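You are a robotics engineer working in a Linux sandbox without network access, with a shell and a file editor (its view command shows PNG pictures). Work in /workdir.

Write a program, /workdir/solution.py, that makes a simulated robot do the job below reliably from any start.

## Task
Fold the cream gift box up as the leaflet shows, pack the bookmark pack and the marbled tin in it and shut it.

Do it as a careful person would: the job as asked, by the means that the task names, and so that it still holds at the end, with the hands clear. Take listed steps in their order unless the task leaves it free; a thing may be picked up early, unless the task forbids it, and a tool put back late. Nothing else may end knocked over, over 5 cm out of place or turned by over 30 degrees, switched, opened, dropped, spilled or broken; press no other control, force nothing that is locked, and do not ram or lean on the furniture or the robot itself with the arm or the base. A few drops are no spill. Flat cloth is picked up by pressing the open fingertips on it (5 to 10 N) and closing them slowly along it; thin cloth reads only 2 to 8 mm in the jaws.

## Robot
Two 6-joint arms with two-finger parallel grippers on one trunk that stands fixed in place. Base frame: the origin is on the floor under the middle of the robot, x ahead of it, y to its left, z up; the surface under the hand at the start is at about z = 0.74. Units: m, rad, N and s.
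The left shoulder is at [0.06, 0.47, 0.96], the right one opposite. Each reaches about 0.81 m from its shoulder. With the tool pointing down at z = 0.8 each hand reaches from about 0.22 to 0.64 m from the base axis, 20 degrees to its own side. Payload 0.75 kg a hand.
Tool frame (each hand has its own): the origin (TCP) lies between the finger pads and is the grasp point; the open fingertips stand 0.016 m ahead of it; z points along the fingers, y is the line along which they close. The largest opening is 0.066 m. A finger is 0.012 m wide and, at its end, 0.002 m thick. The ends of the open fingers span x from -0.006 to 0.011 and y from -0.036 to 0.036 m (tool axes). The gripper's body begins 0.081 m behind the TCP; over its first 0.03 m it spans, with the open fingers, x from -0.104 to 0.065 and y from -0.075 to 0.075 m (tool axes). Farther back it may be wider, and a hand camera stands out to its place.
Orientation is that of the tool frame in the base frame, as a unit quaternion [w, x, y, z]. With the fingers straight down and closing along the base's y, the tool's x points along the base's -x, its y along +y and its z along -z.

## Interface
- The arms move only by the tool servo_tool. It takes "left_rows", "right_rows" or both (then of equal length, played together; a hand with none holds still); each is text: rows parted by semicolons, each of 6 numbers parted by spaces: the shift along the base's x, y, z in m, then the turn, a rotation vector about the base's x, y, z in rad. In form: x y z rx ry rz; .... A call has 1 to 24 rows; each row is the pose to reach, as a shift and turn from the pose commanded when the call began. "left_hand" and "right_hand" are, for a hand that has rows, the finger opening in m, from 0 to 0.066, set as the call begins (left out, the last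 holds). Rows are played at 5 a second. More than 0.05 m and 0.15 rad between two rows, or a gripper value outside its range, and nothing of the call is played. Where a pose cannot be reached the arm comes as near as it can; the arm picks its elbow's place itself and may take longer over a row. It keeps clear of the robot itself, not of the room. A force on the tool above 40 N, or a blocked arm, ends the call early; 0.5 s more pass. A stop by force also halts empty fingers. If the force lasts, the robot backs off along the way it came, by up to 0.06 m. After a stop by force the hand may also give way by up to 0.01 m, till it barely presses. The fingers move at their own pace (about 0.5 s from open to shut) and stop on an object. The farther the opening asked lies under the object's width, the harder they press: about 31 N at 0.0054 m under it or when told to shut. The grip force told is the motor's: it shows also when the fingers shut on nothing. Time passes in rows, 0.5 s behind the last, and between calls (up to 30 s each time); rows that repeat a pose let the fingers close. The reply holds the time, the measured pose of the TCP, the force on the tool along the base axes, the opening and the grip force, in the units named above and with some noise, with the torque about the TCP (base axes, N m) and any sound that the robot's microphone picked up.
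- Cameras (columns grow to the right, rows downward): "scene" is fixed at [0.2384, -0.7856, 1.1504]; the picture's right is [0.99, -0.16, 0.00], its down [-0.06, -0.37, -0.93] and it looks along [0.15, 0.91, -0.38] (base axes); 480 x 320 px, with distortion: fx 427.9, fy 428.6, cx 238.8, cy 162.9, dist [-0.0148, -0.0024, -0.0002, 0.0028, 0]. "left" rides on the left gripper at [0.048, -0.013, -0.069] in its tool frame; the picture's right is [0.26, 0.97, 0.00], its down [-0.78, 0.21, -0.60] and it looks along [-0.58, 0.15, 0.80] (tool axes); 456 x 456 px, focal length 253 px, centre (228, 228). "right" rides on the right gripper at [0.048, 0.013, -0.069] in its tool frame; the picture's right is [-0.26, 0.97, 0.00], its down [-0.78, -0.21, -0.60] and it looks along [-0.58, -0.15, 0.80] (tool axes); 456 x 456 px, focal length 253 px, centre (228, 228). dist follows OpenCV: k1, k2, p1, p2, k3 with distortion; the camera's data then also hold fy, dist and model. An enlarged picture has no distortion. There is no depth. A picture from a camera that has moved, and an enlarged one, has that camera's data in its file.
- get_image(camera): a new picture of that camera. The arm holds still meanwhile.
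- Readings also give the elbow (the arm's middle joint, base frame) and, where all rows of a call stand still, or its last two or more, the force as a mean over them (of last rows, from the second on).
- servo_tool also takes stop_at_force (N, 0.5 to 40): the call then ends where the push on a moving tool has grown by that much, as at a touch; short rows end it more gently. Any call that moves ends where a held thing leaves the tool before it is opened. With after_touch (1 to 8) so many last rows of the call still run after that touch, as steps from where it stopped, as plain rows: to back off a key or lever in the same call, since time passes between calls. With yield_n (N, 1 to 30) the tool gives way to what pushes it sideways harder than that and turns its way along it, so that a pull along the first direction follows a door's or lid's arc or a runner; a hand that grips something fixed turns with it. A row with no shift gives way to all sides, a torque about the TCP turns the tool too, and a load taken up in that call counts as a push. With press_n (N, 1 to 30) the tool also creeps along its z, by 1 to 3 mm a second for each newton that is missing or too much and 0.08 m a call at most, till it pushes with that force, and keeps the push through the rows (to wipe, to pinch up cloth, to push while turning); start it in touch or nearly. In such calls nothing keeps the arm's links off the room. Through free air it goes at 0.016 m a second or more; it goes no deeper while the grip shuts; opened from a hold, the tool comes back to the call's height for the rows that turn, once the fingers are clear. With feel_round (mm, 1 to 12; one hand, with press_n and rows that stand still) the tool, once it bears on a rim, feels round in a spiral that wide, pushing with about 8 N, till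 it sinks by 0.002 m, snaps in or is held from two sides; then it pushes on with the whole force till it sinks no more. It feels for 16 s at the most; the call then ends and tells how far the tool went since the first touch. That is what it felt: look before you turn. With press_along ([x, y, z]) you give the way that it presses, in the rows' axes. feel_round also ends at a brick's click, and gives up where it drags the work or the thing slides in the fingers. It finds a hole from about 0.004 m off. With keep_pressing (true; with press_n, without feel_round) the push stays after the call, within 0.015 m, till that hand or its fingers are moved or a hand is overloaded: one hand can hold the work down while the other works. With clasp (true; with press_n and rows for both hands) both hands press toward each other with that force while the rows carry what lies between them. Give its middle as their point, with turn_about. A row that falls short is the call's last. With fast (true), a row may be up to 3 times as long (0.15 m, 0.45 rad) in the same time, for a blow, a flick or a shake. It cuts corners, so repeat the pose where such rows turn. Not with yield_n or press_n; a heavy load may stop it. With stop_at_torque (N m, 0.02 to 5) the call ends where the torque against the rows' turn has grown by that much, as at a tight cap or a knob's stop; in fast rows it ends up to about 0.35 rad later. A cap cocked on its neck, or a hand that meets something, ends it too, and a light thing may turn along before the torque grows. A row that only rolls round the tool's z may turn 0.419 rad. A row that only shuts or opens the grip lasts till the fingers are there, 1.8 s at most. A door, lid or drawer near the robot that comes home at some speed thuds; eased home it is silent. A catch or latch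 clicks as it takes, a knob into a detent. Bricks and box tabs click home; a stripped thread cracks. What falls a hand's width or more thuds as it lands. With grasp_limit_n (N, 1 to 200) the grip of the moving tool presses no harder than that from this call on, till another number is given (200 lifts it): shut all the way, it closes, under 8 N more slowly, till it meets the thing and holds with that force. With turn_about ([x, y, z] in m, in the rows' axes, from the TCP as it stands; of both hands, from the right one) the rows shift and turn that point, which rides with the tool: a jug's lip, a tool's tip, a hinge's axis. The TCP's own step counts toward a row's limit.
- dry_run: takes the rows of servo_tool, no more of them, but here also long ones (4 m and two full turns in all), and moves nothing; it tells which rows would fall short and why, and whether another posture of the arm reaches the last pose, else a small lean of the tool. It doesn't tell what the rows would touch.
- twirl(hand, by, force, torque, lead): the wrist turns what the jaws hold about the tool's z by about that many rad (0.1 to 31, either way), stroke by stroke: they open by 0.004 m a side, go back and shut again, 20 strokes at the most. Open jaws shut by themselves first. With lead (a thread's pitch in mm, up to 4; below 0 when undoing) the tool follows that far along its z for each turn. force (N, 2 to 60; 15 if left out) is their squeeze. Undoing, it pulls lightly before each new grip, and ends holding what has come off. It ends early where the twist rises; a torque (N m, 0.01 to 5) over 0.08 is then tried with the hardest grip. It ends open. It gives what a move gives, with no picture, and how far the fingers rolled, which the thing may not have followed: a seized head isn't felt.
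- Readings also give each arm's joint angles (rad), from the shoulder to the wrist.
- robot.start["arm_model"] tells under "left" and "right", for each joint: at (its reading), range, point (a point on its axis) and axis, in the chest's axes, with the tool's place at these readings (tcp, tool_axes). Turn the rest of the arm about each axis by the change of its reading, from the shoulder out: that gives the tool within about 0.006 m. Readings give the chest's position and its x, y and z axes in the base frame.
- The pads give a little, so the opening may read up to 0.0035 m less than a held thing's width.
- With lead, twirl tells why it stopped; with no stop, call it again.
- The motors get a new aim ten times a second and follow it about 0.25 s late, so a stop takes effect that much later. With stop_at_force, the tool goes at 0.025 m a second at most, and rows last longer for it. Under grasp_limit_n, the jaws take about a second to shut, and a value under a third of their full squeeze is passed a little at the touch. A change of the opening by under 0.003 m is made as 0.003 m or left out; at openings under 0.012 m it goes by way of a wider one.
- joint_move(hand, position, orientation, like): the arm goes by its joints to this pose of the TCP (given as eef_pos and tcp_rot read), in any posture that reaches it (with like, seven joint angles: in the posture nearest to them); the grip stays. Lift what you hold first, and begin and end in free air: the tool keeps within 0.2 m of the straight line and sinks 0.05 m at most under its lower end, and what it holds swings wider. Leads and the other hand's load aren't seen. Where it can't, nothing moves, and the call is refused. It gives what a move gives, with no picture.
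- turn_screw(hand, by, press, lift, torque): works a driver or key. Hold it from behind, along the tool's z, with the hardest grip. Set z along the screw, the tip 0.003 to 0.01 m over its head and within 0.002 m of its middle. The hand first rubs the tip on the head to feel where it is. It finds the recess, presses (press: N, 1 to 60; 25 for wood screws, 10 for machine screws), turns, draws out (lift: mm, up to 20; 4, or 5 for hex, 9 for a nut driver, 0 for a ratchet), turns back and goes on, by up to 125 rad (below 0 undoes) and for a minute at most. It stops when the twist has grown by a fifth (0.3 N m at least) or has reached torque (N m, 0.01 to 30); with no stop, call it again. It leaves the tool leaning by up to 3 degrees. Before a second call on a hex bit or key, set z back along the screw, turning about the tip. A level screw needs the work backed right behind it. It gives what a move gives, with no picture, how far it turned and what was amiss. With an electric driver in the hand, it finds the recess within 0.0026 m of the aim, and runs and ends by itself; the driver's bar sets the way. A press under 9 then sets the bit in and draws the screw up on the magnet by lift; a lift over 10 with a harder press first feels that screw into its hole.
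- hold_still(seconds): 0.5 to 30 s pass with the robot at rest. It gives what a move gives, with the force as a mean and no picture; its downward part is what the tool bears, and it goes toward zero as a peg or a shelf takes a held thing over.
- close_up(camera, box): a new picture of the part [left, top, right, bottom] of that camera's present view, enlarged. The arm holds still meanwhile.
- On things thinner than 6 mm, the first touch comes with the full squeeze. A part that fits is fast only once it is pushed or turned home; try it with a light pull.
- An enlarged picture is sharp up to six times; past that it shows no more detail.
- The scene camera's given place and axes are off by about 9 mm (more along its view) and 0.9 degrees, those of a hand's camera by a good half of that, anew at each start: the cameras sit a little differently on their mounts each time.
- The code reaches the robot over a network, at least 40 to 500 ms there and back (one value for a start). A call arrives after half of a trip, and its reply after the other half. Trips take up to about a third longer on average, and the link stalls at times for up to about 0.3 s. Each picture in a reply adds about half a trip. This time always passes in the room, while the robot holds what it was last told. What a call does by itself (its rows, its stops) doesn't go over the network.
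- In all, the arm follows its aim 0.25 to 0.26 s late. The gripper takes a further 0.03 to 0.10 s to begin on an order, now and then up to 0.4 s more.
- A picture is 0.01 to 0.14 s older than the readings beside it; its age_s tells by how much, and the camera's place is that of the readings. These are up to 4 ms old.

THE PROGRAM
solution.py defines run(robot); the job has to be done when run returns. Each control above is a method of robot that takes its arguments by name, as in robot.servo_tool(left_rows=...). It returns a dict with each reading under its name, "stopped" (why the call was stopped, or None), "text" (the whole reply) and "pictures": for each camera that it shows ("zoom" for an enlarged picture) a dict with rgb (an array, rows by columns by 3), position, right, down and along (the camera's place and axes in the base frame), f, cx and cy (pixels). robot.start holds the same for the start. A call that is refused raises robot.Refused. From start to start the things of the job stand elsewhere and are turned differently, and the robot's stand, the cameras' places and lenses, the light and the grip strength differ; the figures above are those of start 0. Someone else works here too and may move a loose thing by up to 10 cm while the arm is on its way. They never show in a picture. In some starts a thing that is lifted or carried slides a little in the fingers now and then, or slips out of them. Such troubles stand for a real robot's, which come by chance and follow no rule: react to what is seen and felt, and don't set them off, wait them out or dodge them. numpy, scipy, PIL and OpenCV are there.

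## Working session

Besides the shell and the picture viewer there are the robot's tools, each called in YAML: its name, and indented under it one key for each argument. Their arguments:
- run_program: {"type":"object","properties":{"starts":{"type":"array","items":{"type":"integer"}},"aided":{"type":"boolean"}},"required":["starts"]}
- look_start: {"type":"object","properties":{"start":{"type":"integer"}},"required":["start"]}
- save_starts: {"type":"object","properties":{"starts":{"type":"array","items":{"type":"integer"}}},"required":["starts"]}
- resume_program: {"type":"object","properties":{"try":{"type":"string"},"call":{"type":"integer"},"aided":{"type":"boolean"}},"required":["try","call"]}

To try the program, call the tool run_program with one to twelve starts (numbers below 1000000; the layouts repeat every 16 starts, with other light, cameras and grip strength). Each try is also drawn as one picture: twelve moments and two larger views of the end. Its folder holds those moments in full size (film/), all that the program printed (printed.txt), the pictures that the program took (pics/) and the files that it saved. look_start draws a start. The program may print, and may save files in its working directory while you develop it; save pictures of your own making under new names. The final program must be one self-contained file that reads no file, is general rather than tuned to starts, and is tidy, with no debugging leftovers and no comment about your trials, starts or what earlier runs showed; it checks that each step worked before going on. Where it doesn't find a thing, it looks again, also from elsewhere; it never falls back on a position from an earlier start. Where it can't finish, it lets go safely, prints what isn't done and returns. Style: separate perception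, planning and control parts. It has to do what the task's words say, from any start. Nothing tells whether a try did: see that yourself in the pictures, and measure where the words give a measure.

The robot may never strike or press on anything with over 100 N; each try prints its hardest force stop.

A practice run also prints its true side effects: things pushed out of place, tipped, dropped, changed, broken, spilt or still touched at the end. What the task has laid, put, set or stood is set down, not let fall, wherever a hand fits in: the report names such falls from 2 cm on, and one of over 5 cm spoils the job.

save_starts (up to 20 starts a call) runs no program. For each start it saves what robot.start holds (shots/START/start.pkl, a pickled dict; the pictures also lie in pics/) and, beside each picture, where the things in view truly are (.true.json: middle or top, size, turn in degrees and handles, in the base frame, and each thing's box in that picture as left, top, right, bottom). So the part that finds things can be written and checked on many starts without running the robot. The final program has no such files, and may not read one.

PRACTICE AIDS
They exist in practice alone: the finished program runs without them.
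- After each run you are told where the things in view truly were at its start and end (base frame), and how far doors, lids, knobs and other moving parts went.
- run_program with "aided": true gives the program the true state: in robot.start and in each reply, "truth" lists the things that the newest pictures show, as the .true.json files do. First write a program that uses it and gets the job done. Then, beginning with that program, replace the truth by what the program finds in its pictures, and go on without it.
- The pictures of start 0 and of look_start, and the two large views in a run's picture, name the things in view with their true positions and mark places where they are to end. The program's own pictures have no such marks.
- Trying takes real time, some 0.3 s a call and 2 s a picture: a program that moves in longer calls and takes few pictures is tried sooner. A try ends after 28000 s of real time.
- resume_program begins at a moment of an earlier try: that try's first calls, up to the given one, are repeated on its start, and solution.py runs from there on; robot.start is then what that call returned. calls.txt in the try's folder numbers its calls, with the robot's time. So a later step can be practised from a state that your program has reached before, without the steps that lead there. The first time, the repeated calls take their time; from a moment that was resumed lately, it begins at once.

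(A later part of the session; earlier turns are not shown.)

run_program:
  starts: [12]
  aided: true

```text
start 12: the program ran to its end; ended at 96 s after 61 calls; force stops 1, the hardest at 40 N; side effects: none; picture: runs/036_start12/film.png
truly, at the start (base frame, m): cream gift box middle [0.387, 0.029, 0.741], turned 2.0 degrees; bookmark pack middle [0.295, -0.261, 0.749], turned -161.0 degrees; cream gift box inside top [0.387, 0.031, 0.743], turned 2.0 degrees; marbled tin middle [0.39, -0.251, 0.75], turned 44.0 degrees; cream gift box back wall middle [0.384, 0.119, 0.741], turned to -0.0 degrees (shut 90.0, open 0.0); cream gift box left back ear middle [0.269, 0.115, 0.741], turned to 0.0 degrees (shut 90.0, open 0.0); cream gift box left side middle [0.272, 0.026, 0.741], turned to 0.0 degrees (shut 90.0, open 0.0); cream gift box lid middle [0.382, 0.204, 0.741], turned to -0.0 degrees (shut 90.0, open 0.0); cream gift box left lid wing middle [0.277, 0.204, 0.741], turned to 0.0 degrees (shut 90.0, open 0.0); cream gift box front wall middle [0.389, -0.061, 0.741], turned to -0.0 degrees (shut 90.0, open 0.0); cream gift box right back ear middle [0.499, 0.122, 0.741], turned to 0.0 degrees (shut 90.0, open 0.0); cream gift box left front ear middle [0.274, -0.067, 0.741], turned to -0.0 degrees (shut 90.0, open 0.0); cream gift box right side middle [0.502, 0.032, 0.741], turned to 0.0 degrees (shut 90.0, open 0.0); cream gift box inner wall middle [0.391, -0.115, 0.741], turned to 0.0 degrees (shut 90.0, open 0.0); cream gift box wall top middle [0.39, -0.088, 0.741], turned to -0.0 degrees (shut 90.0, open 0.0); cream gift box right lid wing middle [0.486, 0.21, 0.741], turned to 0.0 degrees (shut 90.0, open 0.0)
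truly, at the end (base frame, m): cream gift box middle [0.407, 0.069, 0.741], turned 2.0 degrees; bookmark pack middle [0.295, -0.261, 0.749], turned -161.0 degrees; cream gift box inside top [0.407, 0.071, 0.743], turned 2.0 degrees; marbled tin middle [0.39, -0.251, 0.75], turned 44.0 degrees; cream gift box left side middle [0.312, 0.066, 0.765], turned to 81.6 degrees (shut 90.0, open 0.0); cream gift box left back ear middle [0.309, 0.155, 0.765], turned to -1.6 degrees (shut 90.0, open 0.0); cream gift box left front ear middle [0.315, -0.027, 0.765], turned to -1.7 degrees (shut 90.0, open 0.0); cream gift box back wall middle [0.404, 0.159, 0.742], turned to 0.2 degrees (shut 90.0, open 0.0); cream gift box front wall middle [0.411, -0.021, 0.742], turned to 0.6 degrees (shut 90.0, open 0.0); cream gift box wall top middle [0.412, -0.048, 0.742], turned to -0.1 degrees (shut 90.0, open 0.0); cream gift box left lid wing middle [0.296, 0.243, 0.742], turned to 0.3 degrees (shut 90.0, open 0.0); cream gift box inner wall middle [0.412, -0.074, 0.742], turned to -0.0 degrees (shut 90.0, open 0.0); cream gift box right side middle [0.503, 0.073, 0.765], turned to 78.7 degrees (shut 90.0, open 0.0); cream gift box lid middle [0.401, 0.244, 0.742], turned to -0.2 degrees (shut 90.0, open 0.0); cream gift box right back ear middle [0.501, 0.162, 0.764], turned to -0.9 degrees (shut 90.0, open 0.0); cream gift box right front ear middle [0.507, -0.02, 0.764], turned to -0.8 degrees (shut 90.0, open 0.0)
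truly, parts that move: cream gift box back wall turns from 90 (shut) to 0 (open) degrees: -0 at the start, -0 to 0.2 on the way, 0.2 at the end; cream gift box left back ear turns from 90 (shut) to 0 (open) degrees: 0 at the start, -16.7 to 0.8 on the way, -1.6 at the end; cream gift box left side turns from 90 (shut) to 0 (open) degrees: 0 at the start, 0 to 142.2 on the way, 81.6 at the end; cream gift box lid turns from 90 (shut) to 0 (open) degrees: -0 at the start, -0.2 to 0.1 on the way, -0.2 at the end; cream gift box left lid wing turns from 90 (shut) to 0 (open) degrees: 0 at the start, 0 to 0.3 on the way, 0.3 at the end; cream gift box front wall turns from 90 (shut) to 0 (open) degrees: -0 at the start, -0 to 0.6 on the way, 0.6 at the end; cream gift box right back ear turns from 90 (shut) to 0 (open) degrees: 0 at the start, -3.9 to 0.1 on the way, -0.9 at the end; cream gift box left front ear turns from 90 (shut) to 0 (open) degrees: -0 at the start, -16.7 to 0.7 on the way, -1.7 at the end
TOP None ["left hand out of reach, approached as far as the arm can: row 1 (row 1: the arm would meet the robot's body; short by 0.03 m and 0.052 rad)"]
32 left side close [-85.4   1.1   9.6] [-141.5    1.4    7.3] w56.2 F0  | d [-0.   0.1] -0.0 t0
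33   roll [-94.8   6.5   2.9] [-115.9    6.7   16.3] w25.0 F0  | d [-2.1  1.2] -0.2 t0
STOP stopped in row 2 (left hand): the force on the tool passed its limit at 40 N (the readings are from after the stop); the commanded pose is now the measured one []
34   open [-98.1   6.4   4.8] [-128.8    6.5   25.7] w37.1 F0  | d [-2.4 -0.2] -0.8 t0
STOP None ["left hand out of reach, approached as far as the arm can: row 3 (row 3: the arm would meet the robot's body; short by 0.006 m and 0.0 rad)"]
STOP None ["left hand out of reach, approached as far as the arm can: row 1 (row 1: the arm would meet the robot's body; short by 0.026 m and 0.035 rad)"]
38 left side close [-93.2   3.5   5.5] [-126.2    3.3    4.2] w33.1 F0  | d [9.9 0. ] 1.5 t0
39   roll [-99.6   6.6   2.4] [-99.6   6.6   2.4] w0.0 F25  | d [7.4 0.7] 1.0 t0
40   open [-79.4   0.7  56.3] [-129.3    0.5   56.5] w49.9 F0  | d [25.8 -5. ] 2.2 t0
44 left side close [-79.5   3.9   1.9] [-137.9    3.7   -0.4] w58.5 F9  | d [ 0.4 -0.7] 0.2 t0
45   roll [-81.9   4.5   3. ] [-126.4    4.4   30.9] w52.6 F4 ls=42 | d [ 0.4 -0.7] 0.2 t0
46   open [-79.8   0.4  58.5] [-145.3    0.2   59. ] w65.5 F0 ls=15 | d [ 2.  -1.2] 0.2 t0
50 left side close [-77.7   4.8   2.1] [-137.     4.7    2.1] w59.3 F9  | d [-0.3 -0. ] -0.1 t0
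51   roll [-79.6   5.7   3.3] [-116.1    5.6   36.2] w49.1 F4 ls=69 | d [-0.2 -0. ] -0.1 t0
52   open [-79.6   2.4  57.4] [-144.3    2.5   57.9] w64.7 F0 ls=31 | d [ 3.7 -2.1] 0.4 t0
56 left side close [-73.5   2.1   2.1] [-130.8    2.7    2.1] w57.3 F10  | d [-0.6 -0. ] -0.3 t0
57   roll [-76.7   5.1   3.4] [-97.7   4.9  25.3] w30.4 F1 ls=107 | d [-0.6  0.3] -0.3 t0
58   over [-80.3   6.    2.2] [-85.1   6.    7.3] w7.0 F26 lbe=-10 lfe=-10 ls=140 | d [-0.6 -0. ] -0.3 t0
59   held [-80.3   6.    2.1] [-84.8   5.9   7. ] w6.6 F25 lbe=-17 lfe=-17 ls=142 | d [-0.5 -0.1] -0.4 t0
60   open [-73.4  -0.7  59. ] [-123.7   -0.4   59. ] w50.3 F0 lbe=-2 lfe=-2 ls=82 | d [ 8.5 -6.6] -0.8 t0
calls 61
[array([ 1.2,  1. , -4.3]), array([-0.3,  1.5, -3. ]), array([-1.9, -1.2,  0.5]), array([ 1.5,  0. , -0.5]), array([-0.8, -1.8,  0.7]), array([-0.4,  1.2, -0.1]), array([ 4.4,  1.1, -6.9]), array([ 0.4,  1.8, -3.8]), array([ 0.2,  2.7, -1.8]), array([-1.1,  2.9, -2.2])]
```

```bash
cd /workdir; ls; wc -l dev/*.py; ls runs | tail -5
```

```text
__pycache__
dev
pics
runs
shots
solution.py
start0
tmp
tools
   60 dev/base0.py
  180 dev/ctl1.py
   14 dev/e1.py
   16 dev/e10.py
   22 dev/e11.py
   23 dev/e12.py
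   10 dev/e13.py
   15 dev/e2.py
   19 dev/e3.py
   41 dev/e4.py
   23 dev/e5.py
   20 dev/e6.py
   15 dev/e7.py
   23 dev/e8.py
   19 dev/e9.py
   73 dev/fit0.py
   31 dev/kin0.py
   21 dev/kin1.py
  225 dev/prim.py
   34 dev/v.py
  884 total
032_start12
033_start12
034_start12
035_start12
036_start12
```

```bash
cd /workdir; cat dev/ctl1.py
```

```text
import numpy as np, pickle, cv2
from scipy.spatial.transform import Rotation as Rot
np.set_printoptions(precision=4, suppress=True, linewidth=200)
def rv(v): return Rot.from_rotvec(np.asarray(v,float)).as_matrix()
def logR(R): return Rot.from_matrix(R).as_rotvec()
def qmat(q): return Rot.from_quat([q[1],q[2],q[3],q[0]]).as_matrix()
def Rz(a): c,s=np.cos(a),np.sin(a); return np.array([[c,-s,0],[s,c,0],[0,0,1.]])
def Ry(a): c,s=np.cos(a),np.sin(a); return np.array([[c,0,s],[0,1.,0],[-s,0,c]])
def Rx(a): c,s=np.cos(a),np.sin(a); return np.array([[1.,0,0],[0,c,-s],[0,s,c]])
D=np.pi/180
DOWN=np.diag([-1.,1,-1])
SH={'left':np.array([0.06,0.47,0.96]),'right':np.array([0.06,-0.47,0.96])}
def tool(az,tilt,roll=0): return Rz(az)@Ry(-tilt)@DOWN@Rz(roll)
SIDE={'left':1,'right':-1}
L1=np.hypot(0.3,0.05955); A1=np.arctan2(0.05955,0.3); L2=0.3; L3=0.1998
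def fk(h,q,full=False):
    "q: yaw (ccw), shoulder, elbow, forearm roll, wrist pitch, tool roll (all right-handed)"
    R1=Rz(q[0]); R2=R1@Ry(q[1]); R3=R2@Ry(q[2]); R4=R3@Rz(q[3]); R5=R4@Ry(q[4]); R6=R5@Rz(q[5])
    s=SH[h]; e=s+R2@[0.05955,0,0.3]; w=e+R3[:,2]*L2; p=w+R5[:,2]*L3
    if full: return p,R6,np.array([R1[:,2],R2[:,1],R3[:,1],R4[:,2],R5[:,1],R6[:,2]]),np.array([s,s,e,w,w,w])
    return p,R6
def ik(h,p,R,ref=None):
    w=p-L3*R[:,2]-SH[h]; q0=np.arctan2(w[1],w[0]); r=np.hypot(w[0],w[1]); d=np.linalg.norm(w)
    c=np.clip((d*d-L1*L1-L2*L2)/(2*L1*L2),-1,1); b=np.arccos(c)
    q1=np.arctan2(r,w[2])-np.arctan2(L2*np.sin(b),L1+L2*c)-A1; q2=b+A1
    M=(Rz(q0)@Ry(q1+q2)).T@R
    q4=np.arccos(np.clip(M[2,2],-1,1)); q3=np.arctan2(M[1,2],M[0,2]); q5=np.arctan2(M[2,1],-M[2,0])
    return np.array([q0,q1,q2,q3,q4,q5])
def jac(h,q):
    p,R,ax,pt=fk(h,q,True)
    return np.vstack([np.cross(ax,p-pt).T,ax.T])
def qread(h,r):
    q=np.array(r[h+'_joint angles'])[[0,1,3,4,5,6]]
    return q*[-SIDE[h],1,1,-SIDE[h],1,-SIDE[h]]
def grav(h,q):
    p,R,ax,pt=fk(h,q,True)
    M=[(0.8,(pt[1]+pt[2])/2,1),(0.7,(pt[2]+pt[3])/2,2),(0.75,p-R@[0.01,0,0.115],5)]
    return np.array([sum(m*9.81*np.cross(c-pt[j],[0,0,-1])@ax[j] for m,c,k in M if j<=k) for j in range(6)])
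TIP=np.array([0.0025,0,0.016])
def tip(p,R,y=0,x=0,F=(0,0,0)):
    "TCP pose that puts the fingertip point (offset y along the closing axis) at p; F is the force on that point"
    r=R@(TIP+[x,y,0]); return np.asarray(p,float)-r,R,np.r_[F,np.cross(r,F)]
KP=np.array([70,290,250,35,130,8.])
def full(g): return tuple(g) if len(g)==3 else (g[0],g[1],np.zeros(6))
class Arm:
    def __init__(s,h,start):
        s.h=h; s.dq=np.zeros(6); s.dz=0.
        s.cmd=(np.array(start[h+'_eef_pos'])+[0,0,0.008],DOWN.copy())
        s.th=np.r_[np.zeros(6),0,-1.5,-3,-10,-20,-2,2.5,15,8,6,6,4]*1e-3
        s.P=np.diag((np.r_[1.5,1.5,3,1,1,1,0.01,1.5,3,10,15,3,1,4,3,3,3,3]*1e-3)**2)
        s.read(start); s.sg=np.zeros(6); s.qd=s.q.copy(); s.goal=s.pose()
    def read(s,r):
        s.q=ik(s.h,np.array(r[s.h+'_eef_pos']),qmat(r[s.h+'_tcp_rot'])); s.F=np.array(r[s.h+'_ft_force']); s.w=r[s.h+'_width']
    def pose(s):
        p,R=fk(s.h,s.q+s.dq); return p+[0,0,s.dz],R
    def tip(s,y=0):
        p,R=s.pose(); return p+R@(TIP+[0,y,0])
    def X(s,q,sg):
        J=jac(s.h,q); Ji=J.T@np.linalg.inv(J@J.T+1e-6*np.eye(6))
        return np.c_[Ji[:,:3],Ji[:,3:]@fk(s.h,q)[1],np.diag(grav(s.h,q)),np.diag(sg)]
    def command(s,p,R,wr=np.zeros(6)):
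        qd=ik(s.h,p-[0,0,s.dz],R)-s.dq; d=qd-s.qd
        s.run=np.where(d*s.run>=0,s.run+d,d)
        sg=np.where(abs(s.run)>0.0015,np.sign(s.run),s.sg); s.qd=qd
        if wr[2]>3 and getattr(s,'firm',False): sg[1:3]=s.sg[1:3]
        s.sg=sg
        return fk(s.h,qd+s.X(qd,s.sg)@s.th-jac(s.h,qd).T@wr/KP)
    def anchor(s):
        s.cmd=fk(s.h,s.q+s.X(s.q,np.zeros(6))@s.th); s.goal=s.pose(); s.qd=s.q; s.P[:6,:6]+=np.diag([.002]*3+[.005]*3)**2
    def learn(s,q0):
        qc=ik(s.h,*s.cmd); X=s.X(s.q,s.sg); e=qc-s.q
        for j in range(6):
            if abs(s.run[j])>0.012 and (s.q[j]-q0[j])*s.sg[j]>0.008:
                x=X[j]; k=s.P@x/(x@s.P@x+(np.array([1.5,2,3,4,4,4])[j]*1e-3)**2); s.th=s.th+k*(e[j]-x@s.th); s.P=s.P-np.outer(k,x@s.P)
class Bot:
    def __init__(s,robot):
        s.r=robot; s.last=robot.start; s.log=[]; s.a={h:Arm(h,robot.start) for h in SH}; s.n=0; s.T={}
        for a in s.a.values(): a.run=np.zeros(6)
        s.note(robot.start)
    def note(s,r):
        for t in r.get('truth',[]): s.T[t['name'].replace('cream gift box','').strip() or 'box']=t
    def call(s,name,**k):
        r=getattr(s.r,name)(**k); s.n+=1
        if 'left_eef_pos' in r:
            s.last=r
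            for a in s.a.values(): a.read(r)
        s.note(r); s.fresh=[t['name'].replace('cream gift box','').strip() or 'box' for t in r.get('truth',[])]
        s.log.append((name,k,dict(r),{h:a.pose() for h,a in s.a.items()}))
        return r
    def save(s): pickle.dump((dict(s.r.start),s.log),open('log.pkl','wb'))
    def move(s,step=0.035,astep=0.12,hands={},hold=0,free=False,fix=0,**k):
        goals={h:k.pop(h) for h in SH if h in k}
        goals={h:[full(x) for x in (g if isinstance(g,list) else [g])] for h,g in goals.items()}
        n=max(len(g) for g in goals.values())
        path={h:[] for h in goals}; cur={h:full(s.a[h].goal) for h in goals}; q0={h:s.a[h].q for h in goals}
        def between(a,b,m):
            w=logR(b[1]@a[1].T); return [(a[0]+(b[0]-a[0])*j/m,rv(w*j/m)@a[1])+tuple(x+(y-x)*j/m for x,y in zip(a[2:],b[2:])) for j in range(1,m+1)]
        def count(a,b,st,ast): return max(int(np.ceil(np.linalg.norm(b[0]-a[0])/st)),int(np.ceil(np.linalg.norm(logR(b[1]@a[1].T))/ast)),1)
        last={h:s.a[h].cmd for h in goals}
        for i in range(n):
            nx={h:g[min(i,len(g)-1)] for h,g in goals.items()}
            m=max(count(cur[h],nx[h],step,astep) for h in goals)
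            seg={h:between(cur[h],nx[h],m) for h in goals}
            for j in range(m):
                c={h:s.a[h].command(*seg[h][j]) for h in goals}
                mm=max(count(last[h],c[h],*((.148,.44) if k.get('fast') else (0.049,0.148))) for h in goals)
                for h in goals: path[h]+=between(last[h],c[h],mm)
                last=c
            cur=nx
        for h in goals: path[h]+= [path[h][-1]]*hold; s.a[h].goal=cur[h]
        N=len(next(iter(path.values())))
        for a in range(0,N,24):
            kw=dict(k)
            for h in goals:
                p0,R0=s.a[h].cmd
                kw[h+'_rows']=';'.join(' '.join('%.5f'%v for v in np.r_[p-p0,logR(R@R0.T)]) for p,R in path[h][a:a+24])
                if h in hands: kw[h+'_hand']=hands[h]
                s.a[h].cmd=path[h][a:a+24][-1]
            r=s.call('servo_tool',**kw)
            short=[l for l in r['text'].split('\n') if 'out of reach' in l]
            if r['stopped'] or short:
                print('STOP',r['stopped'],short)
                for h in SH:
                    if r['stopped'] or any(l.startswith(h) for l in short): s.a[h].anchor()
                return r
        if free:
            for h in goals: s.a[h].learn(q0[h])
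        for _ in range(fix):
            for h in goals:
                A=s.a[h]; A.run=np.zeros(6); A.qd=A.q.copy()
            s.move(**{h:cur[h] for h in goals})
        return r
    def err(s,h):
        p,R=s.a[h].pose(); g=s.a[h].goal; return np.round((p+R@TIP-g[0]-g[1]@TIP)*1000,1),np.round(logR(R@g[1].T)/D,1)
    def angles(s):
        T=s.T
        return ' '.join('%s=%g%s'%(''.join(w[0] for w in n.split()) if n!='lid flap' else 'flap',t['now'],'' if n in s.fresh else '?') for n,t in sorted(T.items()) if 'now' in t and abs(t['now'])>0.5)+(' box %s %s tilt %s'%(T['box']['centre'],T['box']['yaw'],T['box']['tilt']) if 'box' in T else '')
from PIL import Image
def box_frame(b):
    T=b.T; c=np.array(T['box']['centre']); c[2]=0.74
    loc={'left side':(-91.5,0),'right side':(91.5,0),'front wall':(0,-66.6),'back wall':(0,66.6),'box':(0,0)}
    if abs(T['back wall']['now'])<3: loc['lid']=(0,113.6)
    if abs(T['back wall']['now'])<3 and abs(T['lid']['now'])<3: loc.update({'lid flap':(0,236.5),'left lid wing':(-87,175.3),'right lid wing':(87,175.3)})
    if abs(T['front wall']['now'])<3: loc.update({'wall top':(0,-113.7)})
    ns=[n for n in loc if n in b.fresh]
    A=np.array([loc[n] for n in ns])/1000; B=np.array([T[n].get('pivot',T[n]['centre'])[:2] for n in ns])
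    a=A-A.mean(0);bb=B-B.mean(0); y=np.arctan2((a[:,0]*bb[:,1]-a[:,1]*bb[:,0]).sum(),(a*bb).sum()) if len(ns)>2 else T['box']['yaw']*D
    Y=Rz(y); c[:2]=B.mean(0)-Y[:2,:2]@A.mean(0)
    return c,Y
def shot(b,cam,P,size,name,cal=None):
    "upright enlarged view of world point P, size = half width in m"
    if cam=='scene':
        c=b.r.start['pictures']['scene'] if 'scene' in b.r.start.get('pictures',{}) else b.scene
        t=np.array(c['position']); Rc=np.stack([c['right'],c['down'],c['along']],1); f,cx,cy=c['f'],c['cx'],c['cy']; asp=1.5; Wd,H=480,320
    else:
        p,R=b.a[cam].pose(); sg=SIDE[cam]; t=p+R@[0.048,-0.013*sg,-0.069]
        Rc=R@np.array([[.26*sg,.97,0],[-.78,.21*sg,-.6],[-.58,.15*sg,.8]]).T; f,cx,cy=252.7,228,228; asp=1; Wd=H=456
    d=(P-t)@Rc; u,v=cx+f*d[0]/d[2],cy+f*d[1]/d[2]; w=min(size/d[2]*f,H/2-1)
    u=np.clip(u,w*asp,Wd-w*asp); v=np.clip(v,w,H-w)
    r=b.call('close_up',camera=cam,box=[float(u-w*asp),float(v-w),float(u+w*asp),float(v+w)]); c=r['pictures']['zoom']
    t=np.array(c['position']); z=(P-t); dist=np.linalg.norm(z); z/=dist; x=np.cross(z,[0,0,1]); x/=np.linalg.norm(x); y=np.cross(z,x)
    X,Yy=np.meshgrid(np.linspace(-1,1,400)*size/dist,np.linspace(-1,1,400)*size/dist); Dv=z+X[...,None]*x+Yy[...,None]*y
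    den=Dv@c['along']; im=cv2.remap((255*(c['rgb']/255.)**0.7).astype(np.uint8),(c['cx']+c['f']*(Dv@c['right'])/den).astype('f4'),(c['cy']+c['f']*(Dv@c['down'])/den).astype('f4'),cv2.INTER_LINEAR)
    cv2.putText(im,name,(3,395),0,0.45,(255,255,0),1); b.shots=getattr(b,'shots',[])+[im]
    n=len(b.shots); cols=min(n,4); M=np.zeros((400*((n+cols-1)//cols),400*cols,3),np.uint8)
    for i,m in enumerate(b.shots): M[400*(i//cols):400*(i//cols)+400,400*(i%cols):400*(i%cols)+400]=m
    Image.fromarray(M).save('shots.png')
import copy
_call=Bot.call
def call2(s,name,**k):
    r=_call(s,name,**k); s.states=getattr(s,'states',{}); s.states[s.n]=copy.deepcopy(({h:a.__dict__ for h,a in s.a.items()},s.T,s.fresh)); return r
Bot.call=call2
def save2(s): pickle.dump((dict(s.r.start),s.log),open('log.pkl','wb')); pickle.dump(getattr(s,'states',{}),open('states.pkl','wb')); print('calls',s.n)
Bot.save=save2
def restore(robot,run,n):
    b=Bot(robot); st=pickle.load(open('/workdir/runs/%s/states.pkl'%run,'rb'))
    d,b.T,b.fresh=st[n]; b.n=n; b.states={k:v for k,v in st.items() if k<=n}
    for h in d: b.a[h].__dict__.update(d[h]); b.a[h].read(robot.start)
    b.scene=pickle.load(open('/workdir/shots/%d/start.pkl'%int(run.split('start')[1].split('_')[0]),'rb'))['pictures']['scene']
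    return b
```

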